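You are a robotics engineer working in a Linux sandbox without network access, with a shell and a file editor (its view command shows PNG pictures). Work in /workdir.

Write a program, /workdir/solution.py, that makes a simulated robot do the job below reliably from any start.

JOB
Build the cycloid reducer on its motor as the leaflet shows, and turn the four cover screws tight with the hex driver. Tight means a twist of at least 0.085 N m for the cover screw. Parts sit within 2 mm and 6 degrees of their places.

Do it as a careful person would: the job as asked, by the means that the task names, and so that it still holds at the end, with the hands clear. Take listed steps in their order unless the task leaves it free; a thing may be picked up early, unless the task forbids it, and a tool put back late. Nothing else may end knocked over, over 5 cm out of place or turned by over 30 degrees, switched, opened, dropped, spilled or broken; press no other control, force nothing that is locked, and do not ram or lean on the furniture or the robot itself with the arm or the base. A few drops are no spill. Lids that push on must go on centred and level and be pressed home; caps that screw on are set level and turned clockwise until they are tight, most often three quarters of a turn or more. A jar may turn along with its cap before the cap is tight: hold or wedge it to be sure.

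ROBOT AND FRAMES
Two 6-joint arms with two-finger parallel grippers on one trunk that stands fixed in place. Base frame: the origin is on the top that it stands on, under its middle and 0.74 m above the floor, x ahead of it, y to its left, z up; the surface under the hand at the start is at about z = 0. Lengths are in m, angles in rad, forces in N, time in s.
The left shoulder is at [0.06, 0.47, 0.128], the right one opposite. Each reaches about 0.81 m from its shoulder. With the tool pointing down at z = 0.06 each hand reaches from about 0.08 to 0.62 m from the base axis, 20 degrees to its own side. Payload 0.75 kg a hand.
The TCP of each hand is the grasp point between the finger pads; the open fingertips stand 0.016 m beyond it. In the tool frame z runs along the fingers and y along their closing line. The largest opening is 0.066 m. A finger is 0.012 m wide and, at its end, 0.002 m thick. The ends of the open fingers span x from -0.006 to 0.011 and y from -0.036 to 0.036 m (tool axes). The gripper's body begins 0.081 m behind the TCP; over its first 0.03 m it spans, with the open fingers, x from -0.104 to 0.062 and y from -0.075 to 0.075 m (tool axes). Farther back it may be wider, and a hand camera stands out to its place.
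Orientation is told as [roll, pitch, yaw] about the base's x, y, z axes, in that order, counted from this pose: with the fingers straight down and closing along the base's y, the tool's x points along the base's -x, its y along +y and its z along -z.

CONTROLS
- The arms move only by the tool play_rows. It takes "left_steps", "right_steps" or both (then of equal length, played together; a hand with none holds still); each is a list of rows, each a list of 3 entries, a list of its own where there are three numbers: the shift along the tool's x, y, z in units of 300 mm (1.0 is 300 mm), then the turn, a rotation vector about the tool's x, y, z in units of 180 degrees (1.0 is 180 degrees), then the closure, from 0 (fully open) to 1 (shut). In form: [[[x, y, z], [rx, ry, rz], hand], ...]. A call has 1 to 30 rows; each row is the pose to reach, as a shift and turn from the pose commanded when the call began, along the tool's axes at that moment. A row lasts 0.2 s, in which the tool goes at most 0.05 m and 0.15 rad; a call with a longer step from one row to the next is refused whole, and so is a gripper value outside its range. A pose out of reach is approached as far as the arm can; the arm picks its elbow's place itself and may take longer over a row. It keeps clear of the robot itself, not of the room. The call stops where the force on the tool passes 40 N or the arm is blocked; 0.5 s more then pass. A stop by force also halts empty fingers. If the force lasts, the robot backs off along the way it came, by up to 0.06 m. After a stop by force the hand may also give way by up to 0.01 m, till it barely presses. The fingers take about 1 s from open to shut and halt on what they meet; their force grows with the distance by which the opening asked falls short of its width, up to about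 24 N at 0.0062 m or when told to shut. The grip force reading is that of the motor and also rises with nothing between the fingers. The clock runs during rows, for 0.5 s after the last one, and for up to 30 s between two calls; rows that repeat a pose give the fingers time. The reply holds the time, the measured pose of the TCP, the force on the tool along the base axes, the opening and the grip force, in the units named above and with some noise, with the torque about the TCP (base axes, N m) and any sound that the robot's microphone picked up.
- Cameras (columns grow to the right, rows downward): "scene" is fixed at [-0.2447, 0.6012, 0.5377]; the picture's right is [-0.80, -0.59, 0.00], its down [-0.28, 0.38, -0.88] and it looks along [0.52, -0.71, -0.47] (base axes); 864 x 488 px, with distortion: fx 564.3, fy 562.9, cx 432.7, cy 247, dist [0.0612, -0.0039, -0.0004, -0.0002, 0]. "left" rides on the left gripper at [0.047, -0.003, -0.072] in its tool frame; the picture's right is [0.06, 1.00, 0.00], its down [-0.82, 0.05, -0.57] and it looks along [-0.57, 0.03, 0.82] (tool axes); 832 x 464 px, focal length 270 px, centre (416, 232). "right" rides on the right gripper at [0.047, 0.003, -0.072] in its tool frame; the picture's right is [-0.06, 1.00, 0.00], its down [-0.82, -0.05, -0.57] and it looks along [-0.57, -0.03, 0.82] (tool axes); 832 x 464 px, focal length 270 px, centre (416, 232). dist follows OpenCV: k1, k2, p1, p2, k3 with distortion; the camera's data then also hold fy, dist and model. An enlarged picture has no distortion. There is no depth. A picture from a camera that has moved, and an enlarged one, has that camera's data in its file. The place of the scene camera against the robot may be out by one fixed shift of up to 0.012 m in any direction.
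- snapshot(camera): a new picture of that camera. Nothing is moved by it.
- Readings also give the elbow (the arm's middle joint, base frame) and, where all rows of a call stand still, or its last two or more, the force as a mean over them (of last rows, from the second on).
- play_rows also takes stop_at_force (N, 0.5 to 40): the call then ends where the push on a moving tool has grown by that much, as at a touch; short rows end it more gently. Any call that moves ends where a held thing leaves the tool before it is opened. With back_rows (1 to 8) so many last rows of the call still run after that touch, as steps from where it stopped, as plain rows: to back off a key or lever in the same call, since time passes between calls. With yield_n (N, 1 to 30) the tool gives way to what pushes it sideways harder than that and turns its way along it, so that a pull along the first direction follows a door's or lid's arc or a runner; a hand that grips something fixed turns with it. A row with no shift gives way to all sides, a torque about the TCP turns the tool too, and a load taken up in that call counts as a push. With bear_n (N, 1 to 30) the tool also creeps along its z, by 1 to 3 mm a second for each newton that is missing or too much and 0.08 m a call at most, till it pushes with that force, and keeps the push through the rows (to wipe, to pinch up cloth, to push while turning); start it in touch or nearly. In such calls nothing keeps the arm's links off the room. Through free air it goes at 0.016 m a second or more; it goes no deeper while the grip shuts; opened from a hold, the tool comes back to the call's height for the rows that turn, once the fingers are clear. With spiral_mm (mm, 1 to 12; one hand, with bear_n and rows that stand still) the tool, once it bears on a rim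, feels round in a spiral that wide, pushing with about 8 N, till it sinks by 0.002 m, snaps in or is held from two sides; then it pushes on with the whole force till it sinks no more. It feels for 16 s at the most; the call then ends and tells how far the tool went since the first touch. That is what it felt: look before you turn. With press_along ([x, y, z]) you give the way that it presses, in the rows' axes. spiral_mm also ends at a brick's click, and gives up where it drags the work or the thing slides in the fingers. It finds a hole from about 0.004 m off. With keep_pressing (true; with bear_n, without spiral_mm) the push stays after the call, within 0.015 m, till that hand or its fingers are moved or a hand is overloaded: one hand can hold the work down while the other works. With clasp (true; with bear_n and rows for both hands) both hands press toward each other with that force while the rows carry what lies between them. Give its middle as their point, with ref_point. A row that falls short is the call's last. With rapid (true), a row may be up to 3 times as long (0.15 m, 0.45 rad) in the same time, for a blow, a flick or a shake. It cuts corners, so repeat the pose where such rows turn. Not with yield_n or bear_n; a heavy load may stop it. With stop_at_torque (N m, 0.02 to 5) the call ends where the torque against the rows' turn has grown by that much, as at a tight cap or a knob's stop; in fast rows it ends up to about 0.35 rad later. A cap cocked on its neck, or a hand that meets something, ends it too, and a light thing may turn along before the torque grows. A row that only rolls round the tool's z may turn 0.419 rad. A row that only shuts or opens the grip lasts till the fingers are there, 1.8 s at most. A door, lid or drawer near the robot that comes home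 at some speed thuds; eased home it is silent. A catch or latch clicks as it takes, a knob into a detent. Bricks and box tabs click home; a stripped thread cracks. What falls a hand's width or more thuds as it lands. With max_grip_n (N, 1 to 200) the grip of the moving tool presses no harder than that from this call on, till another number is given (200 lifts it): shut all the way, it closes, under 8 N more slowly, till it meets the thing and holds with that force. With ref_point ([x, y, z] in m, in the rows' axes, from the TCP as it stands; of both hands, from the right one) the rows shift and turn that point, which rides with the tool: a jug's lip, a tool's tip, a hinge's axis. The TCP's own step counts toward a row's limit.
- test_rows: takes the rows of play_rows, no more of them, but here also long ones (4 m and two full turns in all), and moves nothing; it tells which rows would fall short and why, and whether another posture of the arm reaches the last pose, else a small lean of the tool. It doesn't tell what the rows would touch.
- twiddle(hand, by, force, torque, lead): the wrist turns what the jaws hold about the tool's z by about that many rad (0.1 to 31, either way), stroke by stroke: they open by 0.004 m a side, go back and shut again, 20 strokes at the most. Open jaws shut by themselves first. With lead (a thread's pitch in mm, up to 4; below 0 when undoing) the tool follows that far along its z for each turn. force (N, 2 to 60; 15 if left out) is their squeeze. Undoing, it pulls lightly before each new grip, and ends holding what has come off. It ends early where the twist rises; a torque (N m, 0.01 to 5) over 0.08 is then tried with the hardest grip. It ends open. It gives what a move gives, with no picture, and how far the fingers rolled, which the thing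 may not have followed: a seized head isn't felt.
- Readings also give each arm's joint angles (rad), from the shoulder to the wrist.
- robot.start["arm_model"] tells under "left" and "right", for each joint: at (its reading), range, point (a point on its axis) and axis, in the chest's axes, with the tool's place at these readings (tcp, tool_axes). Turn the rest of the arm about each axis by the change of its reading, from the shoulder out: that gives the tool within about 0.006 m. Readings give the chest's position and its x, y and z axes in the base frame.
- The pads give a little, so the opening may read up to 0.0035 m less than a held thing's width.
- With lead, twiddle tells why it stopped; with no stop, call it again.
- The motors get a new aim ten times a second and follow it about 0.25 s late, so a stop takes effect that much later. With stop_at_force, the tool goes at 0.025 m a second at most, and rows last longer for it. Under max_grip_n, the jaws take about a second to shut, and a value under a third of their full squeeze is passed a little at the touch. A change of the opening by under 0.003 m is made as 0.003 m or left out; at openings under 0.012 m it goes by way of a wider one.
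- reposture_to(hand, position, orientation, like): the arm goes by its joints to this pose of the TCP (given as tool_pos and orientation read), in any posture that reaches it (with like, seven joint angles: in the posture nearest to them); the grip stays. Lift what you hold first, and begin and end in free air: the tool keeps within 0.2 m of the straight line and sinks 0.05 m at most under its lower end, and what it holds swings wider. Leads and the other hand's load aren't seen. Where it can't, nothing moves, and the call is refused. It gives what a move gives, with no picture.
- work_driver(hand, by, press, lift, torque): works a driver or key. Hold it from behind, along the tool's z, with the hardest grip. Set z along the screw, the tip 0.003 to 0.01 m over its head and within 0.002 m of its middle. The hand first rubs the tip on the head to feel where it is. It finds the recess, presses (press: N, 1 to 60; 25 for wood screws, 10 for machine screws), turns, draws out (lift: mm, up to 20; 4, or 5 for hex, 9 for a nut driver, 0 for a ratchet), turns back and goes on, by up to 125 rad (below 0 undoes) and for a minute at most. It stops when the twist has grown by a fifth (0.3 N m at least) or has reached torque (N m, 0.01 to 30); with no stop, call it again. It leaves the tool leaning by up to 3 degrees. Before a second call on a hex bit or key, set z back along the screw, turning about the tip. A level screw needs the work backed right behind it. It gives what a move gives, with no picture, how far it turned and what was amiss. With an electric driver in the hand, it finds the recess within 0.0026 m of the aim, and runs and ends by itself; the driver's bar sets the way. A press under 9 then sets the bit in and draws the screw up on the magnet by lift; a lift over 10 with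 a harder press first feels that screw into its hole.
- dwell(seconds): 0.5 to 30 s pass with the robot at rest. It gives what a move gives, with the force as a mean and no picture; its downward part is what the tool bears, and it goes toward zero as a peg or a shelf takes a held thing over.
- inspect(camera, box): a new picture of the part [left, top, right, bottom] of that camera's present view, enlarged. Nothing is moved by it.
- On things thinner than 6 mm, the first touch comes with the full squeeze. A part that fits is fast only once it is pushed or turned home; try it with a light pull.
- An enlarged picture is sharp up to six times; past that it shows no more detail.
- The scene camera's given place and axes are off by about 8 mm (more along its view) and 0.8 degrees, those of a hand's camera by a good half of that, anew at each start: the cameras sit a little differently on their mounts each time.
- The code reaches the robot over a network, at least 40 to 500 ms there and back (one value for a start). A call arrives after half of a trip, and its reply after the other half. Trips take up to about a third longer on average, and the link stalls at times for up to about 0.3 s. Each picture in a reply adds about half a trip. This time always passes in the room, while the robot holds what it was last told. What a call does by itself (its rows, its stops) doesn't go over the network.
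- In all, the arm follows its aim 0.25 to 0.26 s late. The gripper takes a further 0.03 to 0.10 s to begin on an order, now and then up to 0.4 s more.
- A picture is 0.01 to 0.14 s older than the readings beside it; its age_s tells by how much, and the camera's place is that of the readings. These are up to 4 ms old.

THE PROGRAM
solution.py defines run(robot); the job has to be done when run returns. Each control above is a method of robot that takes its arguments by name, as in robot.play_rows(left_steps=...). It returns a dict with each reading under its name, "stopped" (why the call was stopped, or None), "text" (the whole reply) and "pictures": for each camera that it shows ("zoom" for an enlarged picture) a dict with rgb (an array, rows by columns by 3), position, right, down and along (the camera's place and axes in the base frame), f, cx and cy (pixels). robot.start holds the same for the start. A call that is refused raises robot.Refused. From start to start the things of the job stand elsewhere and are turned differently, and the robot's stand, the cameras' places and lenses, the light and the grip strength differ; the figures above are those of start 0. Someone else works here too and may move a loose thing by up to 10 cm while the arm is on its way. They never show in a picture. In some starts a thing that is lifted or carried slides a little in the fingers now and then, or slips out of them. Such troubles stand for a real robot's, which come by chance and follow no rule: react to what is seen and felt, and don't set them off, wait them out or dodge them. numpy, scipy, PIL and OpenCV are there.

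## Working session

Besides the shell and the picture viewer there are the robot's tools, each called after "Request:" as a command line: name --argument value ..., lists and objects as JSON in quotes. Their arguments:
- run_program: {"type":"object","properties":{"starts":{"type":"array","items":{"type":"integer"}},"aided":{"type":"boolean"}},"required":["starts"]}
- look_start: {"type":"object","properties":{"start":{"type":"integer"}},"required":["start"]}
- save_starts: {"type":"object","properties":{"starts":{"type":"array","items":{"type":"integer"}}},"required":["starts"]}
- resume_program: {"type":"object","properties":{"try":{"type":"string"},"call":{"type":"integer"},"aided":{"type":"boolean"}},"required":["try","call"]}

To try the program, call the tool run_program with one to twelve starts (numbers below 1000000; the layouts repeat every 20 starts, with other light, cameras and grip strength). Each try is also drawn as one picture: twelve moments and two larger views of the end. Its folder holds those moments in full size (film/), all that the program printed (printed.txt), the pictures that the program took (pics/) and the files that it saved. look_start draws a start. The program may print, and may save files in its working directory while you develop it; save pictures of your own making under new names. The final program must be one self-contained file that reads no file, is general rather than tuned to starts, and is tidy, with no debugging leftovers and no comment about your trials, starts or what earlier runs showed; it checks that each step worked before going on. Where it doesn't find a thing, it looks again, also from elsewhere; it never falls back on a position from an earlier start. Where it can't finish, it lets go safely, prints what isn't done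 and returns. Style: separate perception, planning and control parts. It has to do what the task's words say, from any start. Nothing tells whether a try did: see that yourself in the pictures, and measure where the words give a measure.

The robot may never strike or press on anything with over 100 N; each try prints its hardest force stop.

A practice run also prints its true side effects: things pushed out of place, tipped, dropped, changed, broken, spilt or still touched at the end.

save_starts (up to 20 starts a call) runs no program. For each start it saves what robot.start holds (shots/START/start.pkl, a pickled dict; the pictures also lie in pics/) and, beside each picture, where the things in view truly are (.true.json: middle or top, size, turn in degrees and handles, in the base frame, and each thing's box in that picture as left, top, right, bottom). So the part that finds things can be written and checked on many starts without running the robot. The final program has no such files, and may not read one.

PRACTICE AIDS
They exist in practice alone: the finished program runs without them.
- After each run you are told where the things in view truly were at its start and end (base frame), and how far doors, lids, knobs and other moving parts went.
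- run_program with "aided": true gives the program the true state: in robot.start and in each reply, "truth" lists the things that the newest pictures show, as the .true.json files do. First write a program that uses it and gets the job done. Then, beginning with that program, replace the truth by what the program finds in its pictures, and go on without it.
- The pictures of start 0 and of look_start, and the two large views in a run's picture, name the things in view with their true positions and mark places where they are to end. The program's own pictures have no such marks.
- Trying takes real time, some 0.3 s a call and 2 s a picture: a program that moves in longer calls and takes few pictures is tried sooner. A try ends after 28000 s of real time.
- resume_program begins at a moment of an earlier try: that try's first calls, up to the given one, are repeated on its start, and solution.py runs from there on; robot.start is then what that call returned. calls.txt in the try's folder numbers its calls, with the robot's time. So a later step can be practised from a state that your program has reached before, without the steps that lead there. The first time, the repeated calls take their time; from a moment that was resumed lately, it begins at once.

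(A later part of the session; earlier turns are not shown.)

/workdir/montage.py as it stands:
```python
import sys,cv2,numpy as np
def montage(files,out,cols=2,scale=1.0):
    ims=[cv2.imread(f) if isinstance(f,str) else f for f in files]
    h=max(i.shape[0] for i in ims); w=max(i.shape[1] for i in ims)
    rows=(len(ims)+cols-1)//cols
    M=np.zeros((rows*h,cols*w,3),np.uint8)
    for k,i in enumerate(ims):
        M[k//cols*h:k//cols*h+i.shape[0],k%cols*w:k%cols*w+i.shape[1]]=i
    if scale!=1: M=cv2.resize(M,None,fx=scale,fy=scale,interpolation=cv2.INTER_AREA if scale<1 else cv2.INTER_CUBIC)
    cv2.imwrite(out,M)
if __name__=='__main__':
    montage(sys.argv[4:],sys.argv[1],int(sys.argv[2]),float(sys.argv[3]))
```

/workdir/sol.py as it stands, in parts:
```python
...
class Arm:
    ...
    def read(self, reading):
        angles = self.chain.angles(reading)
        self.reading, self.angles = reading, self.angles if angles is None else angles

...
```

```bash
cd /workdir && sed -n 335,480p runs/075_start174/log.txt | cut -c1-210
```

```text
[939 1410s]  draw_out 
[941 1414s]  draw_out -> tip [-1.7 -0.1 15.4] F[-6.5, -12.1, -6.0]
[942 1414s]  135_held_driver 0.73/581 [ 0.   0.   0.1  0.   0.  -0.2]  0.1s
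[942 1414s] tighten ===== 3 left
[944 1416s]   136_held_driver 0.81/580 [-0.   0.  -0.  -0.  -0.1  0.1]  0.1s
[945 1416s]   137_assembly 0.61/1300 [-0.1  0.1  0.6 -0.3 -0.1 -0.3]  0.3s
[946 1416s]   138_seated_screw 0.91/193 [-0.1 -0.   6.3 -0.1 -0.6  0. ] true-err [-10.3   2.4   0.4] tilt 0 0.1s
[946 1416s]  sight -> left 6.3 T [0.105]
[951 1425s]  peck yaw 372 ([6]) aim [0. 0.] poised [1.9 1.8] tip [ 0.  -1.4 -0.3] OUT left 6.3 T [0.105] held [ 1.4  1.3  0.6  0.9 -1.1 -0.1] Q0.01 hy 161
[953 1427s]  139_held_driver 0.72/585 [-0.  -0.2 -0.1 -0.5  0.1  0.1]  0.1s
[957 1433s]  peck yaw 368 ([4]) aim [0.  0.2] poised [-0.1 -0.6] tip [-0.1 -0.3 -1.6] OUT left 6.3 T [0.105] held [ 1.   0.6  0.5  0.4 -0.8 -0. ] Q0.01 hy 157
[959 1435s]  140_held_driver 0.70/586 [ 0.2  0.2 -0.3 -0.4  0.2 -0.5]  0.1s
[961 1438s]   141_held_driver 0.81/583 [-0.  -0.2  0.4  0.8  0.4  0.4]  0.1s
[962 1438s]   142_assembly 0.62/1330 [ 0.1  0.1  0.5 -0.3 -0.1 -0.3]  0.2s
[963 1438s]   143_seated_screw 0.90/193 [-0.1 -0.1  6.3 -0.1 -0.4  0. ] true-err [-10.1   2.4   0.3] tilt 0 0.1s
[963 1438s]  sight -> left 6.3 T [0.105]
[968 1446s]  peck yaw 414 ([-4]) aim [0.  0.4] poised [ 0.6 -0.7] tip [-0.7  0.1 -3.8] in left 6.3 T [0.105] held [ 1.4  1.1  0.6  0.8 -1.1 -0.2] Q0.07 hy -157
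[969 1450s]  turn -> 294 tip [ 0.3  0.2 -4. ]  0.09
[971 1456s]  144_held_driver 0.82/579 [ 0.   0.   0.   0.2  0.1 -0. ]  0.0s
[975 1461s]  peck yaw 418 ([-2]) aim [-0.2  0.4] poised [-0.9  0.1] tip [-0.3  0.3 -3.8] in left 6.0 T [0.105] held [ 1.5  1.3  0.6  1.  -1.2 -0.2] Q0.05 hy -153
[976 1466s]  turn -> 294 tip [ 0.2  0.1 -3.8]  0.11
[978 1471s]  145_held_driver 0.82/580 [-0. -0.  0. -0. -0.  0.]  0.1s
[982 1478s]  peck yaw 418 ([-2]) aim [-0.2  0.4] poised [-0.   0.6] tip [-0.4  0.3 -3.6] in left 5.7 T [0.104] held [ 1.5  1.3  0.7  0.9 -1.2 -0.2] Q0.10 hy -153
[983 1482s]  turn -> 294 tip [ 0.5  0.1 -3.8]  0.12
[985 1487s]  146_held_driver 0.82/579 [ 0.1 -0.   0.   0.1  0.  -0.2]  0.1s
[989 1493s]  peck yaw 418 ([-2]) aim [-0.2  0.4] poised [-1.   0.1] tip [-0.6  0.4 -3.5] in left 5.3 T [0.104] held [ 1.5  1.2  0.7  1.  -1.2 -0.4] Q0.08 hy -153
[990 1498s]  turn -> 294 tip [ 0.1  0.  -3.8]  0.10
[992 1503s]  147_held_driver 0.82/579 [-0.1  0.   0.   0.1  0.2  0.2]  0.1s
[996 1508s]  peck yaw 418 ([1]) aim [-0.4  0.4] poised [-0.4  0.5] tip [-0.5  0.2 -3.8] in left 5.0 T [0.104] held [ 1.6  1.6  0.8  1.2 -1.3 -0.2] Q0.07 hy -153
[997 1513s]  turn -> 294 tip [ 0.4 -0.3 -3.7]  0.08
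[999 1518s]  148_held_driver 0.82/579 [-0.   0.   0.1  0.   0.   0.1]  0.1s
[1003 1524s]  peck yaw 418 ([-1]) aim [-0.4  0.4] poised [0.5 0.4] tip [-0.3  0.3 -3.7] in left 4.7 T [0.103] held [ 1.6  1.6  0.8  1.2 -1.3 -0.1] Q0.08 hy -153
[1004 1530s]  turn -> 294 tip [ 0.4 -0.1 -3.8]  0.08
[1006 1536s]  149_held_driver 0.82/579 [-0.  -0.   0.1 -0.  -0.   0. ]  0.1s
[1010 1542s]  peck yaw 418 ([-1]) aim [-0.4  0.4] poised [-0.2  0.2] tip [-0.4  0.4 -3.6] in left 4.3 T [0.103] held [ 1.6  1.6  0.9  1.2 -1.3 -0.1] Q0.06 hy -153
[1011 1546s]  turn -> 294 tip [ 0.3  0.2 -3.7]  0.07
[1013 1551s]  150_held_driver 0.81/576 [ 0.1 -0.   0.1  0.1  0.1 -0.4]  0.1s
[1017 1557s]  peck yaw 418 ([-1]) aim [-0.4  0.4] poised [-1.2 -0.7] tip [-0.4  0.5 -3.4] in left 4.0 T [0.103] held [ 1.7  1.6  1.   1.3 -1.3 -0.5] Q0.05 hy -153
[1018 1562s]  turn -> 294 tip [ 0.1 -0.1 -3.6]  0.11
[1020 1567s]  151_held_driver 0.82/577 [-0.1  0.1  0.   0.   0.   0.2]  0.1s
[1024 1573s]  peck yaw 418 ([0]) aim [-0.4  0.4] poised [-0.7  0.9] tip [-0.5  0.3 -3.7] in left 3.7 T [0.102] held [ 1.7  1.8  1.   1.4 -1.3 -0.3] Q0.08 hy -153
[1025 1577s]  turn -> 294 tip [ 0.5 -0.1 -3.7]  0.07
[1027 1583s]  152_held_driver 0.81/576 [-0.  -0.1  0.   0.1 -0.   0.3]  0.1s
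[1031 1588s]  peck yaw 418 ([0]) aim [-0.4  0.4] poised [-0.9 -0.2] tip [-0.4  0.4 -3.6] in left 3.3 T [0.102] held [ 1.7  1.8  1.   1.4 -1.4  0. ] Q0.08 hy -153
[1032 1592s]  turn -> 294 tip [ 0.2  0.1 -3.8]  0.08
[1034 1598s]  153_held_driver 0.81/575 [ 0.1  0.   0.1 -0.   0.  -0.4]  0.0s
[1038 1604s]  peck yaw 418 ([-1]) aim [-0.4  0.4] poised [-0.9  0.5] tip [ 1.6 -0.9 -0.1] OUT left 3.0 T [0.102] held [ 1.8  1.8  1.1  1.5 -1.4 -0.4] Q0.05 hy -153
[1040 1606s]  154_held_driver 0.81/575 [-0.1  0.   0.   0.1 -0.1  0.3]  0.1s
[1044 1612s]  peck yaw 414 ([-4]) aim [-0.4  0.4] poised [-0.4 -0.6] tip [-0.6  0.3 -3.7] in left 3.0 T [0.102] held [ 1.8  1.9  1.1  1.4 -1.5 -0. ] Q0.08 hy -157
[1045 1616s]  turn -> 294 tip [ 0.4  0.1 -3.8]  0.10
[1047 1622s]  155_held_driver 0.82/576 [ 0.  -0.   0.1 -0.  -0.  -0.1]  0.0s
[1051 1628s]  peck yaw 418 ([-1]) aim [-0.4  0.4] poised [ 0.3 -0.1] tip [-0.4  0.2 -3.5] in left 2.7 T [0.101] held [ 1.8  1.8  1.2  1.4 -1.4 -0.1] Q0.04 hy -153
[1052 1632s]  turn -> 294 tip [ 0.7  0.3 -3.7]  0.10
[1054 1638s]  156_held_driver 0.83/576 [ 0.1 -0.1  0.1 -0.1  0.  -0.2]  0.1s
[1058 1644s]  peck yaw 418 ([1]) aim [-0.4  0.4] poised [-0.5  0. ] tip [-0.5  0.2 -3.6] in left 2.3 T [0.101] held [ 1.6  1.7  1.2  1.4 -1.3 -0.4] Q0.09 hy -153
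[1059 1648s]  turn -> 294 tip [ 0.5  0.  -3.8]  0.07
[1061 1653s]  157_held_driver 0.81/576 [ 0.   0.1  0.1 -0.  -0.  -0.2]  0.1s
[1065 1659s]  peck yaw 418 ([1]) aim [-0.4  0.4] poised [0.6 0.6] tip [-0.5  0.5 -3.8] in left 2.0 T [0.101] held [ 1.7  1.6  1.4  1.3 -1.3 -0.6] Q0.06 hy -153
[1066 1663s]  turn -> 294 tip [ 0.5 -0.1 -3.7]  0.08
[1068 1668s]  158_held_driver 0.83/573 [-0.1 -0.1  0.2 -0.  -0.1  0.7]  0.1s
[1072 1674s]  peck yaw 418 ([-2]) aim [-0.4  0.4] poised [-0.4 -0.2] tip [-0.4  0.4 -3.6] in left 1.7 T [0.1] held [ 1.6  1.5  1.6  1.2 -1.3  0.1] Q0.08 hy -153
[1080 1686s]  turn -> 294 tip [ 0.5  0.  -3.7]  0.07 0.06 0.04 0.01 0.07 0.09 0.06 0.09
[1082 1691s]  159_held_driver 0.82/575 [-0.   0.1 -0.   0.1  0.1 -0.2]  0.1s
[1086 1696s]  peck yaw 418 ([-1]) aim [-0.4  0.4] poised [0.6 0. ] tip [-0.4  0.4 -3.5] in left 1.3 T [0.1] held [ 1.7  1.6  1.5  1.3 -1.4 -0.2] Q0.04 hy -153
[1094 1708s]  turn -> 294 tip [ 0.5  0.1 -3.9]  0.06 0.04 0.04 0.01 0.01 0.05 0.04 0.08
[1096 1714s]  160_held_driver 0.83/574 [ 0.1 -0.1  0.  -0.   0.  -0.3]  0.1s
[1100 1719s]  peck yaw 418 ([-1]) aim [-0.4  0.4] poised [-1.8 -0.9] tip [ 1.6  0.  -0.2] OUT left 1.0 T [0.1] held [ 1.6  1.5  1.6  1.3 -1.3 -0.5] Q0.04 hy -153
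[1102 1722s]  161_held_driver 0.81/577 [-0.   0.   0.  -0.  -0.1  0.1]  0.1s
[1106 1727s]  peck yaw 414 ([-4]) aim [-0.6  0.4] poised [0.  0.3] tip [-0.7  0.3 -3.4] in left 1.0 T [0.1] held [ 1.6  1.5  1.6  1.3 -1.3 -0.4] Q0.04 hy -156
[1114 1740s]  turn -> 294 tip [ 0.4 -0.2 -3.6]  0.05 0.03 0.00 0.10 0.08 0.07 0.07 0.08
[1116 1745s]  162_held_driver 0.82/577 [-0.1  0.  -0.  -0.   0.   0.1]  0.1s
[1120 1750s]  peck yaw 418 ([-1]) aim [-0.6  0.4] poised [-0.6  0.3] tip [-0.8  0.4 -3.5] in left 0.7 T [0.099] held [ 1.6  1.6  1.6  1.3 -1.3 -0.2] Q0.07 hy -153
[1128 1762s]  turn -> 294 tip [ 0.2 -0.  -3.8]  0.02 0.07 0.04 0.04 0.04 0.04 0.08 0.16
[1130 1768s]  163_held_driver 0.82/575 [ 0.  -0.   0.   0.1 -0.   0.1]  0.1s
[1134 1773s]  peck yaw 418 ([0]) aim [-0.6  0.4] poised [-0.9  0. ] tip [-0.5  0.2 -4. ] in left 0.3 T [0.099] held [ 1.7  1.5  1.6  1.3 -1.4 -0.1] Q0.11 hy -153
[1136 1777s]  turn -> 294 tip [ 0.1  0.9 -3.6] STOP yaw 400 turned 2174 0.26 0.40!
[1136 1777s]  draw_out 
[1138 1781s]  draw_out -> tip [-1.2 -1.5 14.9] F[-9.1, -11.7, -6.0]
[1139 1781s]  164_held_driver 0.82/577 [ 0.  -0.   0.  -0.2 -0.1 -0.2]  0.1s
[1141 1782s]   165_held_driver 0.80/574 [-0.   0.   0.1  0.2  0.1  0.2]  0.1s
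[1142 1782s]   166_assembly 0.59/1328 [-0.2  0.1  0.4 -0.3 -0.1 -0.3]  0.2s
[1143 1782s]   167_seated_screw 0.91/193 [-0.  -0.   0.3 -0.1 -0.7  0. ] true-err [-10.3   2.4   0.2] tilt 0 0.1s
[1143 1782s]  sight -> left 0.3 T [0.099]
[1148 1791s]  peck yaw 397 ([1]) aim [-0.6  0.4] poised [ 1.1 -1.3] tip [-0.2 -0.2 -3.6] in left 0.3 T [0.099] held [ 1.7  1.5  1.7  1.2 -1.4 -0.2] Q0.07 hy -174
[1149 1792s]   TEXT play_rows stopped in row 3 (right hand): the torque grew by the amount asked; the commanded pose is now the measured one
[1149 1792s]   renew_aim known False [-0.2  1.   0.7  0.1 -0.2 -0. ]
[1150 1793s]  turn -> 294 tip [ 0.1  0.3 -2.8] STOP yaw 404 turned -7 
[1150 1793s]  draw_out 
[1152 1797s]  draw_out -> tip [-0.6  1.9 16.4] F[-10.5, -12.6, -6.8]
[1153 1797s]  168_held_driver 0.82/574 [ 0.   0.1  0.   0.   0.  -0.1]  0.1s
[1153 1797s] tighten ===== 2 left
[1155 1800s]   169_held_driver 0.64/573 [ 0.1 -0.1  0.  -0.   0.   0.5]  0.1s
[1156 1800s]   170_assembly 0.60/900 [ 0.6 -0.6  1.3 -0.5  0.2  0.3]  0.2s
[1157 1800s]   171_seated_screw 0.98/193 [-0.4 -0.1  5.6  0.  -1.   0. ] true-err [-9.5  2.2  0.9] tilt 0 0.1s
[1157 1800s]  sight -> left 5.6 T [0.105]
[1162 1809s]  peck yaw 420 ([0]) aim [0. 0.] poised [-0.1  0.9] tip [ 0.2 -0.6 -0.6] OUT left 5.6 T [0.105] held [ 1.7  1.5  1.7  1.3 -1.4  0.1] Q0.07 hy -152
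[1164 1811s]  172_held_driver 0.67/571 [ 0.1 -0.1  0.1  0.2  0.1 -0.2]  0.1s
[1168 1817s]  peck yaw 416 ([6]) aim [0.  0.2] poised [0.6 0.8] tip [-0.8  0.4 -1.7] OUT left 5.6 T [0.105] held [ 1.8  1.5  1.9  1.4 -1.6 -0. ] Q0.09 hy -155
[1170 1820s]  173_held_driver 0.68/575 [ 0.   0.  -0.  -0.  -0.  -0.1]  0.1s
[1172 1822s]   174_held_driver 0.62/577 [-0.2  0.  -0.1 -0.1 -0.2  0.1]  0.1s
[1173 1822s]   175_assembly 0.60/884 [ 0.6 -0.8  1.4 -0.4  0.2  0.3]  0.2s
[1174 1822s]   176_seated_screw 0.98/193 [-0.4  0.   5.7 -0.1 -1.   0. ] true-err [-9.5  2.2  1. ] tilt 0 0.1s
[1174 1822s]  sight -> left 5.7 T [0.105]
[1179 1830s]  peck yaw 460 ([-3]) aim [0.2 0. ] poised [0.4 0.2] tip [-0.8  0.  -4.4] in left 5.7 T [0.105] held [ 1.7  1.5  1.7  1.2 -1.4 -0. ] Q0.06 hy -112
[1181 1838s]  turn -> 223 tip [-0.3 -0.1 -4.3]  0.07
[1184 1847s]  177_held_driver 0.59/573 [-0.   0.   0.   0.  -0.  -0.3]  0.1s
[1184 1847s]  178_held_driver 0.61/483 [ 3.8 -0.3  5.6 -0.1 -0.4 -0.5]  0.4s
[1184 1847s]  stow 
[1186 1852s]   179_held_driver 0.76/540 [-0.2 -0.2  0.9  1.3 -0.7  0.3]  0.0s
[1187 1852s]   180_hole 1.00/70 [-0.2 -0.1  0.   0.  -0.   0. ]  0.0s
[1187 1852s]   enter_stand seen-rest [-0.2 -0.1  0. ]
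[1192 1860s]   enter_stand -> shift [0. 0. 0.] tip [ 1.6  2.2 -4.7] hy 151
[1195 1863s]   lower -> [ 1.5  1.5 32.7  0.7 -0.4 -0.4] F[-2.8, -2.9, 22.3]
[1195 1863s] TROUBLE Trouble('the driver does not go down in its stand')
[1196 1865s] tighten ===== 2 left
[1196 1865s]  stow 
[1198 1866s]   181_held_driver 0.74/566 [-0.2 -0.2 -0.2 -2.2  1.4  0.1]  0.1s
[1199 1866s]   182_hole 1.00/70 [-0.1 -0.1  0.   0.  -0.   0. ]  0.0s
[1199 1866s]   enter_stand seen-rest [-0.1 -0.1  0. ]
[1206 1875s]    183_held_driver 0.68/537 [-0.7 -0.9  1.6 -0.4  0.5  0.2]  0.0s
[1212 1883s]    184_held_driver 0.65/578 [-0.5 -0.8  0.8 -0.8  1.1 -0.8]  0.1s
[1218 1890s]    185_held_driver 0.52/581 [-1.9 -3.  -1.2 -0.9  0.7 -0.1]  0.1s
[1218 1890s]    186_held_driver 0.61/560 [ -2.6  -4.4   3.3 -12.6   7.2  -0.4]  0.4s
[1224 1898s]    187_held_driver 0.59/598 [-0.4 -0.6 -0.3 -1.2  0.7  0.3]  0.1s
[1224 1898s]    188_held_driver 0.60/547 [-1.3 -2.3  1.6  3.5 -1.9  0.4]  0.4s
[1224 1898s]    189_held_driver 0.56/554 [-1.6 -3.2  2.4  0.8  0.1 59.2]  3.8s
[1230 1912s]    190_held_driver 0.54/552 [-0.2  0.   0.4 -0.1  2.5  0.2]  0.0s
[1230 1912s]    191_held_driver 0.52/531 [-0.8  0.1  1.  -0.1  2.4  0.7]  0.4s
[1230 1912s]    192_held_driver 0.53/542 [-0.4  0.   0.7  1.5  2.2 60.3]  3.8s
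[1236 1925s]    193_held_driver 0.27/584 [-4.   0.9 -3.  -1.1  0.6  0.6]  0.1s
[1236 1925s]    194_held_driver 0.55/478 [-1.2  1.2  2.2 -7.6 -1.   1.2]  0.4s
[1236 1925s]    195_held_driver 0.37/457 [ -5.6   7.    3.   -9.3 -10.7 -52.5]  3.8s
[1236 1925s] TROUBLE Trouble('the driver does not lie in the fingers as it should')
[1237 1931s] tighten ===== 2 left
[1237 1931s]  stow 
[1239 1933s]   196_held_driver 0.27/553 [-4.   1.1 -1.1 -0.2  1.   0. ]  0.0s
[1239 1933s]   197_held_driver 0.61/499 [-0.7  0.   0.1 -6.  -0.2  0.7]  0.4s
[1240 1933s]   198_hole 1.00/70 [-0.   0.5  0.  -0.  -0.  -0. ]  0.0s
[1240 1933s]   enter_stand seen-rest [-0.   0.5  0. ]
[1247 1942s]    199_held_driver 0.53/516 [-0.1  0.3  0.8  4.1  2.1  1.1]  0.1s
[1247 1942s]    200_held_driver 0.53/482 [-0.7  1.4  4.   7.8  4.4  1.5]  0.4s
[1247 1942s]    201_held_driver 0.76/627 [ 5.2 -7.9 -8.7 25.   0.4 60.4]  3.7s
[1251 1954s]   enter_stand -> shift [0. 0. 0.] tip [-0.2 -1.1 -3.8] hy -30
[1263 1968s]   lower -> [ 0.2 -1.3  0.8  0.2  0.  -0.3] F[0.7, 0.4, 2.9]
[1267 1973s]   202_resting_driver 0.70/269 [ 0.9 -0.4 -0.2 -0.  -0.2 -0.9]  0.1s
[1270 1980s]  203_fallen_driver 0.68/596 [ 0.  -0.5 -0.2  0.   0.1  0.1]  0.1s
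```

```bash
cd /workdir && python3 montage.py v/m.png 3 0.62 runs/075_start174/fits/{168,177,178,185,186,201}_held_driver.jpg && cat src/c3_fit.py && grep -n "def driver_shape" -A22 src/c1_parts.py
```

```text
# ======================================================================================
# Perception: the exact pose of one thing in a close view
# ======================================================================================


def spans(width, step):
    """Values about zero, at most step apart, that cover this width."""
    return np.linspace(-width / 2, width / 2, 1 + 2 * math.ceil(width / 2 / step))


def fit_fingers(view, hand, opening):
    view.blocked[:] = 0
    guesses = [shifted(hand, depth * unit(hand[:3, 3] - view.camera[:3, 3])) for depth in spans(0.024, 0.004)]
    return locate(view, finger_shape(opening), guesses, 0.02, [0.006] * 3 + [0.009] * 3, 0.7 * MM, 4)


def fit_motor(view, shape, guess, reach, sweep):
    """The bare motor.  Only its pins tell its quarter turns apart, so these are compared once its outline is found."""
    sight, spread, fits = unit(guess[:3, 3] - view.camera[:3, 3]), [0.02] * 3 + [0.1] * 3, []
    for turns in np.array_split(spans(sweep, 0.06), math.ceil(sweep / 1.6)):
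        guesses = [shifted(guess, depth * sight) @ pose(rotation=rot_z(turn))
                   for turn in turns for depth in spans(0.8 * reach, 0.01)]
        fits.append(locate(view, shape, guesses, reach, spread, 1.5 * MM + reach / 80, 5))
    outline = max(fits, key=lambda fit: fit.share).pose
    if sweep > math.pi:
        fits += [fit_edges([view], shape, outline @ pose(rotation=rot_z(k * math.pi / 2)), spread) for k in range(4)]
    return max(fits, key=lambda fit: fit.share)


def fit_resting(view, kind, placement, reach, sweep=0.0):
    """A thing that rests near this pose, turned by up to half the sweep about the vertical."""
    middle = apply(placement, kind.middle)
    turns = sweep > 0 or (kind is not FLANGE and (kind.period > 0 or abs(placement[2, 2]) < 0.9))
    guesses = [turned(placement, middle, turn * UP) for turn in spans(sweep, 8 * DEG)]
    spread = [0.005, 0.005, 0.002, 0.005, 0.005, 0.1 if turns else 0.001]
    return locate(view, kind.shape_at(placement), guesses, reach, spread, kind.grain, frame=pose(middle))


def fit_fallen(view, kind, placement, reach):
    """A thing that rests near this place in any of the ways that it can, or is caught over its seat."""
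    if kind in (SCREW, BEARING) and placement[2, 3] > PLATE_HEIGHT and placement[2, 2] > 0.6:
        return fit_resting(view, kind, placement, reach)
    place, fits = np.array([*apply(placement, kind.middle)[:2], apply(placement, kind.points)[:, 2].min()]), []
    for tilt in kind.tilts:
        sweep = 2 * math.pi if 0.1 < tilt < 3.0 else kind.period
        fits.append(fit_resting(view, kind, kind.resting(place, heading(placement[:3, 0]), tilt), reach, sweep))
        if fits[-1].share > 0.75:
            break
    return max(fits, key=lambda fit: fit.share)


def pin_contrast(view, flange):
    """How much the hue changes across the outlines of the pins of a flange in this pose."""
    points, pixels, normals = visible_edges(view, FLANGE.shape, flange)
    inner, outer = view.sample(pixels + np.array([[[-1.5]], [[1.5]]]) * normals, 1.0)
    step = (outer - inner)[points[:, 2] < 0.016]
    return np.linalg.norm(step - 0.75 * step.mean(1, keepdims=True), axis=1).sum() / (len(step) + 5)


def tip_contrast(view, screw):
    """How clearly (0 to 1) the tip of a screw in this pose stands out."""
    points, pixels, normals = visible_edges(view, held_screw_shape(), screw)
    tip = points[:, 2] < 0.7 * MM
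    if not tip.any():
        return 0.0
    inner, outer = view.sample(pixels[tip] + np.array([[[-2]], [[2]]]) * normals[tip], 1.0)
    return np.minimum(np.linalg.norm(outer - inner, axis=1) / 40, 1).sum() / (tip.sum() + 3)


def fit_held_screw(view, hand, held, play):
    """Its head alone hardly shows how a screw leans, so the fit with the clearest tip is taken."""
    view.blocked[:], pads = 0, hand @ pose(PAD)
    spread = [0.002, 0.0007, 0.002, 0.025, 0.06, 0.025]
    fits = [locate(view, held_screw_shape(), [turned(hand @ held, pads[:3, 3], turn * hand[:3, 1])], 0.003 * play, spread,
                   0.3 * MM, 2, pads) for turn in spans(0.4 * play, 0.05)]
    swings = [angle_between(fit.pose[:3, 2], (hand @ held)[:3, 2]) / (0.2 * play) for fit in fits]
    merits = [fit.share * tip_contrast(view, fit.pose) * math.exp(-swing ** 2) for fit, swing in zip(fits, swings)]
    return fits[np.argmax(merits)]


def fit_held(view, kind, hand, held, play=1.0):
    """A thing between the fingers: it can slide along them and turn about their closing line."""
    if kind is SCREW:
        return fit_held_screw(view, hand, held, play)
    pads = hand @ pose(HANDLE_PAD if kind is DRIVER else PAD)
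    guesses = [shifted(turned(hand @ held, pads[:3, 3], turn * hand[:3, 1]), depth * hand[:3, 2])
               for turn in spans(0.3 * (play - 1), 0.08) for depth in spans(0.008 * (play - 1), 0.004)]
    spread = [0.002, 0.0007, 0.002, 0.025, 0.06, 0.025]
    if kind is DRIVER:
        guesses = [guess @ pose(rotation=rot_z(turn)) for guess in guesses for turn in spans(0.6 * (play - 1), 0.15)]
        spread = np.array([0.001, 0.0005, 0.001, 0.025, 0.04, 0.025]) * play
    fit = locate(view, kind.shape, guesses, 0.003 * play, spread, kind.grain, frame=pads)
    if kind is FLANGE:
        fit.pose = max((fit.pose @ pose(rotation=rot_z(turn)) for turn in spans(24 * DEG, 0.4 * DEG)),
                       key=lambda placement: pin_contrast(view, placement))
    return fit


def fit_assembly(view, shape, motor):
    return locate(view, shape, [motor], 0.003, [0.002, 0.002, 0.002, 0.01, 0.01, 0.01], keep=2)


def fit_seated(view, kind, seat, heights, play=0.0004):
    """A thing that is on its seat's axis, within play, but perhaps not down."""
    shape = kind.shape_at(seat)
    spread, frame = [play, play, 0.003, 0.02, 0.02, 0.08 if kind.period else 0.001], shifted(seat, kind.middle)
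    return max((fit_edges([view], shape, shifted(seat, height * UP), spread, (1.4, 1.0, 0.7, 0.5, 0.35, 0.3), frame)
                for height in heights), key=lambda fit: fit.share)


def fit_placed(view, kind, seat, highest):
    """A part that was let go over its seat.  A screw or the bearing may have caught there at a slant."""
    heights = np.arange(0, highest + 0.005, 0.002)
    fit = fit_seated(view, kind, seat, heights[:-1])
    if fit.share > 0.7 or kind not in (SCREW, BEARING):
        return fit
    leans, reach = ((0.08, 0.17, 0.26, 0.35), 0.001) if kind is SCREW else (np.arange(0.1, 0.9, 0.15), 0.005)
    guesses = [turned(shifted(seat, height * UP), apply(seat, height * UP), lean * level(way))
               for height in (heights[-6:] if kind is SCREW else heights[-11::2]) for lean in leans for way in np.arange(12) * 30 * DEG]
    askew = locate(view, kind.shape_at(seat), guesses, reach, [reach, reach, 0.002, 0.06, 0.06, 0.001], kind.grain, 8)
    return askew if askew.share > fit.share + 0.1 else fit


def fit_hole(view, mouth, reach):
    """The mouth of a hole in the cover or in the driver's stand, which is within reach of this point."""
    return locate(view, Shape(0.3, 0.5).ring(3.35, 0), [pose(mouth)], reach, [0.003, 0.003, 0.0002] + [0.002] * 3,
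                  0.3 * MM, level=True)


def cam_twist(view, seat):
    """By how much the cam is turned from this pose, going by where its red ends at the flat of its bore."""
    across, along = np.meshgrid(np.arange(-8.8, -5.6, 0.02) * MM, np.linspace(-2.8, 2.8, 15) * MM)
    colours = view.sample(view.project(apply(seat, np.dstack([across, along, np.full(along.shape, CAM.height)]))))
    fall = gaussian_filter1d(colours[..., 0] - colours[..., 1], 4, order=1)
    return -math.atan(theilslopes(across[0, fall.argmin(1)], along[:, 0])[0])


def fit_socket(view, screw):
    """How the socket is turned in a screw that has this pose."""
    spread, frame = [0.0001] * 3 + [0.002, 0.002, 0.1], screw @ pose(SCREW.height * UP)
    return max((fit_edges([view], socket_shape(), screw @ pose(rotation=rot_z(turn)), spread, (0.3, 0.2, 0.15, 0.12), frame)
                for turn in np.arange(8) * 7.5 * DEG), key=lambda fit: fit.share)


95:def driver_shape():
96-    """z runs from the tip to the handle, x through a corner of the handle and of the bit."""
97-    shape = Shape(1.0).solid(13.1, 67.5, 122).solid(8.1, 61, 125.6).solid(5.6, 52.4, 61).solid(2.3, 1, 52.4)
98-    corners = np.array([level(k * math.pi / 3) for k in range(7)])
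99-    outline = [(6.9, 52.4), (9.0, 61.1), (15.3, 67.7), (15.3, 122.6), (11.0, 126)]
100-    for radius, height in outline[:1] + outline[2:]:
101-        shape.path(radius * corners + height * UP)
102-    for corner in corners[:6]:
103-        shape.path([radius * corner + height * UP for radius, height in outline[:-1]])
104-        shape.path([2.8 * corner + height * UP for height in (0.8, 51)])
105-    return shape.add(Shape(0.2).path(2.8 * corners), pose())
106-
107-
108-def slab(low, high, radius, half=(0, 0), at=(0, 0), turn=0.0):
109-    """An upright block with rounded corners, from mm: its middle as a pose, its half sizes and its rounding."""
110-    return pose(np.array([*at, (low + high) / 2]) * MM, rot_z(turn)), np.array([*half, (high - low) / 2]) * MM, radius * MM
111-
112-
113-def slab_points(slabs):
114-    """Points on the lower and upper rims of these slabs."""
115-    rim = np.array([level(k * math.pi / 6) for k in range(12)]).round(9)
116-    return np.vstack([apply(middle, rim * radius + np.sign(rim) * half * (share, share, 0) + end * half * UP)
117-                      for middle, half, radius in slabs for end in (-1, 1)
```

View /workdir/v/m.png

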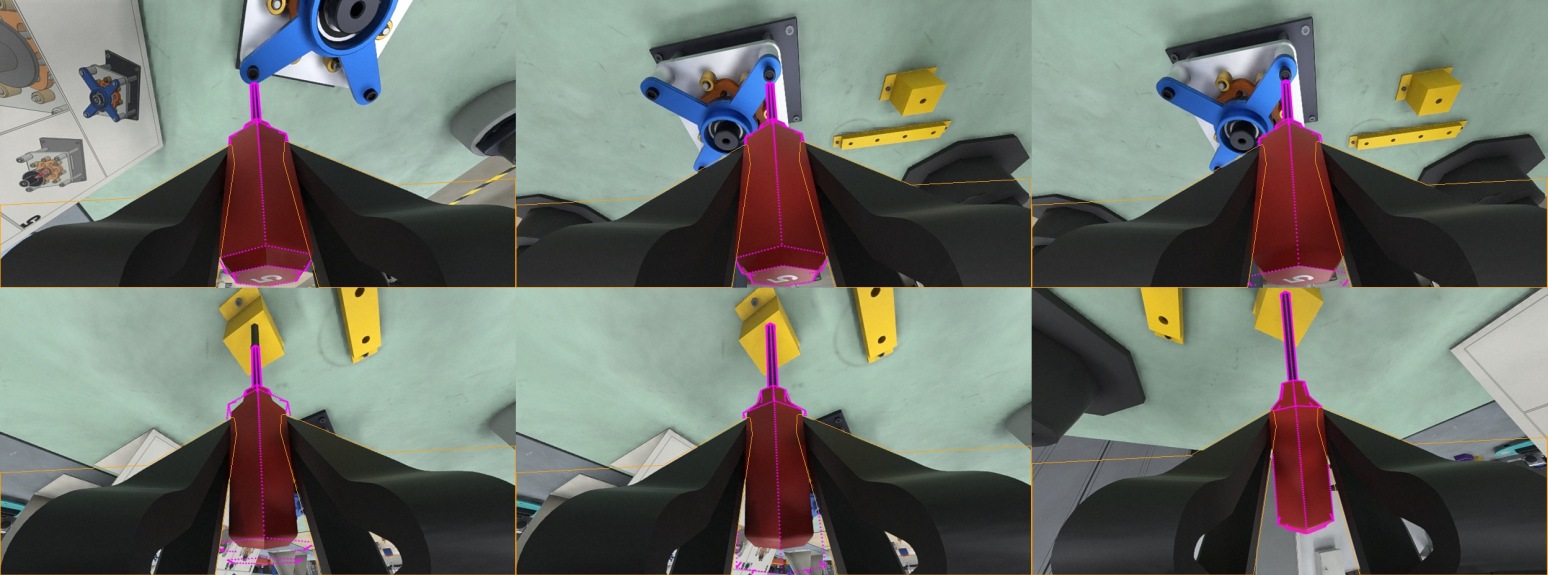

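```bash
cd /workdir && cat src/b_vision.py
```

```text
# ======================================================================================
# Perception: pictures, edge models and their fit
# ======================================================================================


class View:
    """One picture, with the pose of its camera (x right, y down, z along the view)."""

    def __init__(self, picture):
        self.rgb = picture["rgb"]
        self.height, self.width = self.rgb.shape[:2]
        self.f = float(picture["f"])
        self.middle = np.array([picture["cx"], picture["cy"]], float)
        left, _, right = np.linalg.svd(np.column_stack([picture[k] for k in ("right", "down", "along")]))
        self.camera = pose(picture["position"], left @ right)
        self.blocked = np.zeros((self.height, self.width), np.uint8)
        self._blurred = {}

    def pixels(self, in_camera):
        return self.middle + self.f * in_camera[..., :2] / np.maximum(in_camera[..., 2:], 1e-4)

    def project(self, points):
        return self.pixels(apply(inverse(self.camera), points))

    def ray(self, pixels):
        flat = (np.asarray(pixels, float) - self.middle) / self.f
        return np.concatenate([flat, np.ones_like(flat[..., :1])], -1) @ self.camera[:3, :3].T

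    def on_level(self, pixels, height):
        """Where the rays through pixels meet the level plane at this height."""
        ray, eye = self.ray(pixels), self.camera[:3, 3]
        return eye + ray * (height - eye[2]) / np.minimum(ray[..., 2:], -1e-3)

    def shows(self, pixels, margin=3):
        x, y = np.atleast_2d(pixels).T
        inside = (x > margin) & (x < self.width - margin) & (y > margin) & (y < self.height - margin)
        inside[inside] = self.blocked[y[inside].astype(int), x[inside].astype(int)] == 0
        return inside

    def block(self, pixels, grow=0):
        """Leaves the convex hull of these pixels out of all fits."""
        hull = cv2.convexHull(np.clip(pixels, -2e4, 2e4).astype(np.int32))
        cv2.fillConvexPoly(self.blocked, hull, 1)
        if grow >= 1:
            cv2.polylines(self.blocked, [hull], True, 1, int(2 * grow))

    def colours(self):
        return colour_masks(self)

    def blurred(self, sigma):
        key = round(2 * math.log2(sigma))
        if key not in self._blurred:
            tone = np.sqrt(self.rgb.astype(np.float32) + 12) * 22
            self._blurred[key] = cv2.GaussianBlur(tone, (0, 0), 2 ** (key / 2))
        return self._blurred[key]

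    def sample(self, pixels, sigma=0.7):
        at = (pixels - 0.5).astype(np.float32)
        return cv2.remap(self.blurred(sigma), at[..., 0], at[..., 1], cv2.INTER_LINEAR, borderMode=cv2.BORDER_REPLICATE)


class Shape:
    """The edges of a thing in its own frame, and upright cylinders that may hide them.  Given in mm.

    Its edges are true within rough.  Of a black thing only the outline shows.
    """

    def __init__(self, spacing=1.0, rough=0.3, black=False):
        self.spacing, self.rough, self.black = spacing, rough, black
        self.points, self.tangents = np.zeros((0, 3)), np.zeros((0, 3))
        self.walls, self.solids = [], []

    def path(self, corners):
        corners = np.asarray(corners, float)
        run = np.r_[0, np.cumsum(np.linalg.norm(np.diff(corners, axis=0), axis=1))]
        count = max(2, round(run[-1] / self.spacing))
        at = (np.arange(count) + 0.5) * run[-1] / count
        points, ahead, behind = (np.column_stack([np.interp(at + step, run, c) for c in corners.T])
                                 for step in (0, 0.2, -0.2))
        self.points = np.vstack([self.points, points * MM])
        self.tangents = np.vstack([self.tangents, (ahead - behind) / 0.4])
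        return self

    def ring(self, radius, z, at=(0, 0), arc=(0, 2 * math.pi)):
        angles = np.linspace(*arc, 121)
        return self.path(np.column_stack([at[0] + radius * np.cos(angles), at[1] + radius * np.sin(angles),
                                          np.full(121, z)]))

    def solid(self, radius, low, high, at=(0, 0)):
        self.solids.append(np.array([*at, radius, low, high]) * MM)
        return self

    def cylinder(self, radius, low, high, at=(0, 0)):
        self.walls.append(np.array([*at, radius, low, high]) * MM)
        return self.solid(radius, low, high, at)

    def add(self, other, placement):
        """Takes in another shape that stands upright at this pose."""
        self.points = np.vstack([self.points, apply(placement, other.points)])
        self.tangents = np.vstack([self.tangents, other.tangents @ placement[:3, :3].T])
        for mine, theirs in ((self.walls, other.walls), (self.solids, other.solids)):
            for x, y, radius, low, high in theirs:
                foot = apply(placement, [x, y, low])
                mine.append(np.array([foot[0], foot[1], radius, foot[2], foot[2] + high - low]))
        return self

    def hides(self, points, eye):
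        """For each point, whether a solid lies between it and the eye (one for all, or one for each)."""
        if not self.solids or not len(points):
            return np.zeros(len(points), bool)
        x, y, radius, low, high = np.array(self.solids).T[:, :, None]
        slack = 0.1 * MM
        way = eye - points
        rise = np.where(np.abs(way[:, 2]) < 1e-9, 1e-9, way[:, 2])
        a, b = (low + slack - points[:, 2]) / rise, (high - slack - points[:, 2]) / rise
        enter, leave = np.maximum(np.minimum(a, b), 0), np.minimum(np.maximum(a, b), 1)
        dx, dy = points[:, 0] - x, points[:, 1] - y
        nearest = -(dx * way[:, 0] + dy * way[:, 1]) / (way[:, 0] ** 2 + way[:, 1] ** 2 + 1e-12)
        nearest = np.minimum(np.maximum(nearest, enter), leave)
        gap = np.hypot(dx + nearest * way[:, 0], dy + nearest * way[:, 1])
        return ((leave > enter) & (gap < radius - slack)).any(0)

    def edges(self, eye):
        """Points and tangents of the edges and outlines that an eye at this place can see."""
        points, tangents = [self.points], [self.tangents]
        for x, y, radius, low, high in self.walls:
            way = eye[:2] - (x, y)
            if norm(way) > 1.5 * radius:
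                heights = np.arange(low + 0.7 * MM, high - 0.4 * MM, self.spacing * MM)
                for side in (-1, 1):
                    rim = (x, y, 0) + radius * level(heading(way) + side * math.acos(radius / norm(way)))
                    points.append(rim + heights[:, None] * UP)
                    tangents.append(np.tile(UP, (len(heights), 1)))
        points, tangents = np.vstack(points), np.vstack(tangents)
        seen = ~self.hides(points, eye)
        if self.black:
            seen &= ~self.hides(points, 2 * points - eye)
        return points[seen], tangents[seen]


def visible_edges(view, shape, placement):
    """The shape's edge points that the view shows, with their pixels and normals."""
    local = inverse(view.camera) @ placement
    points, tangents = shape.edges(inverse(local)[:3, 3])
    pixels = view.pixels(apply(local, points))
    seen = view.shows(pixels) & (apply(local, points)[:, 2] > 0.02)
    points, pixels = points[seen], pixels[seen]
    along = view.pixels(apply(local, points + 0.1 * MM * tangents[seen])) - pixels
    along /= np.linalg.norm(along, axis=1, keepdims=True) + 1e-12
    return points, pixels, along[:, ::-1] * (-1, 1)


def nearest_edges(view, pixels, normals, reach):
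    """For each pixel, how far along its normal the likeliest edge lies (nan where there is none)."""
    step = max(0.7, reach / 5)
    offsets = np.arange(-7, 8) * step
    line = pixels[:, None] + offsets[:, None] * normals[:, None]
    along = (normals[:, ::-1] * (-1.5, 1.5))[:, None]
    profile = sum(view.sample(line + k * along, step) for k in (-1, 0, 1)) / 3
    slope = np.linalg.norm(profile[:, 2:] - profile[:, :-2], axis=2)
    before, here, after = slope[:, :-2], slope[:, 1:-1], slope[:, 2:]
    offsets = offsets[2:-2]
    peak = (here >= before) & (here > after) & (here > 5)
    merit = peak * np.sqrt(here) * np.exp(-(offsets / reach) ** 2)
    pick = np.arange(len(pixels)), merit.argmax(1)
    fine = 0.5 * (before[pick] - after[pick]) / np.minimum(before[pick] - 2 * here[pick] + after[pick], -1e-6)
    return np.where(merit[pick] > 0, offsets[pick[1]] + step * fine, np.nan)


class Fit:
    """A fitted pose, the share of its edges that were found, and the information in it (own frame)."""

    def __init__(self, placement, share=0.0, count=0, information=None):
        self.pose, self.share, self.count = placement, share, count
        self.information = np.zeros((6, 6)) if information is None else information


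def fit_edges(views, shape, start, spread, reaches=(2.0, 1.4, 1.0, 0.7, 0.5, 0.35, 0.3), frame=None):
    """Moves the shape from start till its edges lie on those in the views.

    spread tells how far it may shift along, and turn about, the axes of a frame (by default those of the base);
    reaches are the distances (mm) over which the edges are sought, round by round.
    """
    placement, local = start, inverse(pose(start[:3, 3]) if frame is None else frame) @ start
    turn = local[:3, :3]
    scaled = np.block([[turn, np.cross(local[:3, 3], turn.T).T], [0 * turn, turn]]) / np.array(spread)[:, None]
    stiffness = scaled.T @ scaled
    for reach in reaches:
        rows, gaps, noises, count = [], [], [], 0
        for view in views:
            points, pixels, normals = visible_edges(view, shape, placement)
            if not len(points):
                continue
            local = inverse(view.camera) @ placement
            in_camera = apply(local, points)
            per_mm = view.f * MM / np.median(in_camera[:, 2])
            found = nearest_edges(view, pixels, normals, max(reach * per_mm, 1.6))
            slant = -(normals * in_camera[:, :2]).sum(1) / in_camera[:, 2]
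            pull = (np.column_stack([normals, slant]) * view.f / in_camera[:, 2:]) @ local[:3, :3]
            keep = ~np.isnan(found)
            rows.append(np.hstack([pull, np.cross(points, pull)])[keep])
            gaps.append(found[keep])
            noises.append(np.full(keep.sum(), max(reach * per_mm / 3.5, 0.45)))
            count += len(points)
        if sum(map(len, gaps)) < 10:
            return Fit(placement)
        noise = np.concatenate(noises)
        rows, gaps = np.vstack(rows) / noise[:, None], np.concatenate(gaps) / noise
        strayed, step = pose_twist(inverse(start) @ placement), np.zeros(6)
        for width in (3.0, 2.0, 1.5, 1.0, 1.0, 1.0):
            weight = 0.15 / (1 + ((gaps - rows @ step) / width) ** 2)
            information = rows.T @ (rows * weight[:, None])
            step = np.linalg.solve(information + stiffness, rows.T @ (weight * gaps) - stiffness @ strayed)
        placement = placement @ twist_pose(step)
    return Fit(placement, float((np.abs(gaps - rows @ step) < 1.6).sum() / count), count, information)


def search_edges(view, shape, guesses, reach, grain, keep, level):
    """The best few poses among the guesses, each slid across the view by up to reach."""
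    eye = view.camera[:3, 3]
    depth = apply(inverse(view.camera), guesses[0][:3, 3])[2]
    shrink = max(1.0, grain * view.f / depth)
    size = round(view.width / shrink), round(view.height / shrink)
    small = cv2.resize(view.blurred(0.7), size, interpolation=cv2.INTER_AREA)
    gx, gy = (cv2.Sobel(small, cv2.CV_32F, *order) / 4 for order in ((1, 0), (0, 1)))
    free = cv2.resize(view.blocked, size, interpolation=cv2.INTER_NEAREST) == 0
    slope = np.sqrt((gx * gx + gy * gy).sum(2))
    strength = slope / (slope + 12) * free
    doubled = np.arctan2(2 * (gx * gy).sum(2), (gx * gx - gy * gy).sum(2))
    span = max(1, round(reach * view.f / depth / shrink))
    maps = [np.pad(cv2.GaussianBlur(strength * np.cos(doubled - k * math.pi / 4), (0, 0), 0.7), span)
            for k in range(8)]
    results = []
    for guess in guesses:
        _, pixels, normals = visible_edges(view, shape, guess)
        stride = max(1, len(pixels) // 400)
        cells = (pixels[::stride] * size / (view.width, view.height)).astype(int)
        kinds = np.round(np.arctan2(normals[::stride, 1], normals[::stride, 0]) / (math.pi / 8)).astype(int) % 8
        score = np.zeros((2 * span + 1, 2 * span + 1), np.float32)
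        for (x, y), kind in zip(cells, kinds):
            score += maps[kind][y:y + 2 * span + 1, x:x + 2 * span + 1]
        for _ in range(2):
            y, x = np.unravel_index(score.argmax(), score.shape)
            old = view.project(guess[:3, 3])
            new = old + (np.array([x, y]) - span) * shrink
            place = view.on_level(new, guess[2, 3]) if level else eye + unit(view.ray(new)) * norm(guess[:3, 3] - eye)
            results.append((score[y, x] / (len(cells) + 20), pose(place, guess[:3, :3])))
            score[max(0, y - 2):y + 3, max(0, x - 2):x + 3] = -np.inf
    return [placement for _, placement in sorted(results, key=lambda item: -item[0])[:keep]]


def locate(view, shape, guesses, reach, spread, grain=1.0 * MM, keep=3, frame=None, level=False):
    """Searches round the guesses, at their height if level is set, and returns the best fit."""
    starts = search_edges(view, shape, guesses, reach, grain, keep, level)
    reaches = np.geomspace(2.5 * grain / MM, shape.rough, 8)
    return max((fit_edges([view], shape, start, spread, reaches, frame) for start in starts), key=lambda fit: fit.share)
```

```bash
cd /workdir && cat > u57.py <<'E'
import re,glob,numpy as np
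for d in sorted(glob.glob('runs/07[35]_start*')):
    L=open(d+'/log.txt').read().split('\n')
    F=[(int(m[1]),float(m[3]),int(m[4]),m[5]) for l in L for m in [re.match(r'\[(\d+) \d+s\] +(\d+)_held_driver ([\d.]+)/(\d+) (\[.*?\])',l)] if m]
    if not F: continue
    first=[f for k,f in enumerate(F) if k==0 or F[k-1][0]!=f[0]]
    sh=np.array([f[1] for f in first])
    print(d,len(first),'wide',len(F)-len(first),'share pct',np.percentile(sh,[0,5,25,50,95]).round(2),'stows',sum(' stow ' in l+' ' for l in L), 'takes',sum('take' in l and 'driver' in l for l in L))
E
python3 u57.py; grep -n "stow\|take.*driver\|TROUBLE\|tighten" runs/075_start167/log.txt | cut -c1-150 | head -60
```

```text
runs/073_start140 20 wide 1 share pct [0.6  0.65 0.76 0.82 0.85] stows 4 takes 1
runs/073_start143 161 wide 0 share pct [0.63 0.68 0.72 0.74 0.79] stows 2 takes 2
runs/073_start146 123 wide 1 share pct [0.58 0.66 0.72 0.76 0.79] stows 3 takes 3
runs/073_start148 73 wide 0 share pct [0.63 0.69 0.71 0.74 0.78] stows 1 takes 1
runs/073_start156 48 wide 2 share pct [0.57 0.62 0.67 0.68 0.73] stows 2 takes 5
runs/075_start162 145 wide 0 share pct [0.65 0.68 0.72 0.74 0.78] stows 5 takes 5
runs/075_start164 150 wide 0 share pct [0.64 0.67 0.7  0.72 0.76] stows 2 takes 2
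runs/075_start167 210 wide 42 share pct [0.55 0.59 0.63 0.67 0.74] stows 15 takes 15
runs/075_start170 103 wide 4 share pct [0.59 0.62 0.77 0.81 0.85] stows 2 takes 2
runs/075_start171 176 wide 0 share pct [0.62 0.66 0.69 0.72 0.77] stows 3 takes 3
runs/075_start173 145 wide 3 share pct [0.59 0.63 0.71 0.74 0.79] stows 2 takes 2
runs/075_start174 151 wide 40 share pct [0.23 0.27 0.65 0.73 0.82] stows 13 takes 3
199:[529 766s] TROUBLE Trouble('the screw is not where it was seen')
275:[750 1082s] tighten ===== 4 left
277:[753 1089s]  take right driver at [ 286. -208.   66.] lean 39 cost 0.0
295:[802 1170s]  stow 
303:[829 1213s]  take right driver at [ 285. -208.   66.] lean 39 cost 0.0
334:[899 1353s]  stow 
347:[958 1443s]  take right driver at [ 285. -208.   66.] lean 39 cost 0.0
362:[1000 1508s]  stow 
370:[1028 1553s]  take right driver at [ 285. -208.   66.] lean 39 cost 0.0
382:[1063 1609s]  stow 
391:[1098 1662s]  take right driver at [ 286. -208.   66.] lean 38 cost 0.0
421:[1164 1773s]  stow 
430:[1197 1825s]  take right driver at [ 286. -208.   66.] lean 39 cost 0.0
460:[1269 1940s]  stow 
470:[1310 2006s]  take right driver at [ 286. -208.   66.] lean 39 cost 0.0
484:[1351 2067s]  stow 
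494:[1392 2134s]  take right driver at [ 285. -208.   66.] lean 39 cost 0.0
511:[1440 2212s]  stow 
519:[1467 2255s]  take right driver at [ 286. -208.   66.] lean 39 cost 0.0
541:[1530 2362s]  stow 
549:[1560 2415s]  take right driver at [ 285. -207.   66.] lean 39 cost 0.0
563:[1601 2474s]  stow 
575:[1654 2557s]  take right driver at [ 286. -208.   66.] lean 39 cost 0.0
595:[1717 2661s]  stow 
603:[1746 2714s]  take right driver at [ 287. -208.   67.] lean 38 cost 0.0
636:[1821 2833s]  stow 
648:[1875 2918s]  take right driver at [ 285. -207.   66.] lean 39 cost 0.0
675:[1944 3025s] tighten ===== 3 left
785:[2207 3471s]  stow 
798:[2265 3554s]  take right driver at [ 285. -208.   66.] lean 39 cost 0.0
862:[2440 3816s] tighten ===== 2 left
939:[2632 4187s]  stow 
947:[2660 4230s]  take right driver at [ 285. -208.   66.] lean 35 cost 0.0
975:[2728 4328s] tighten ===== 1 left
1034:[2901 4660s] stow 
```

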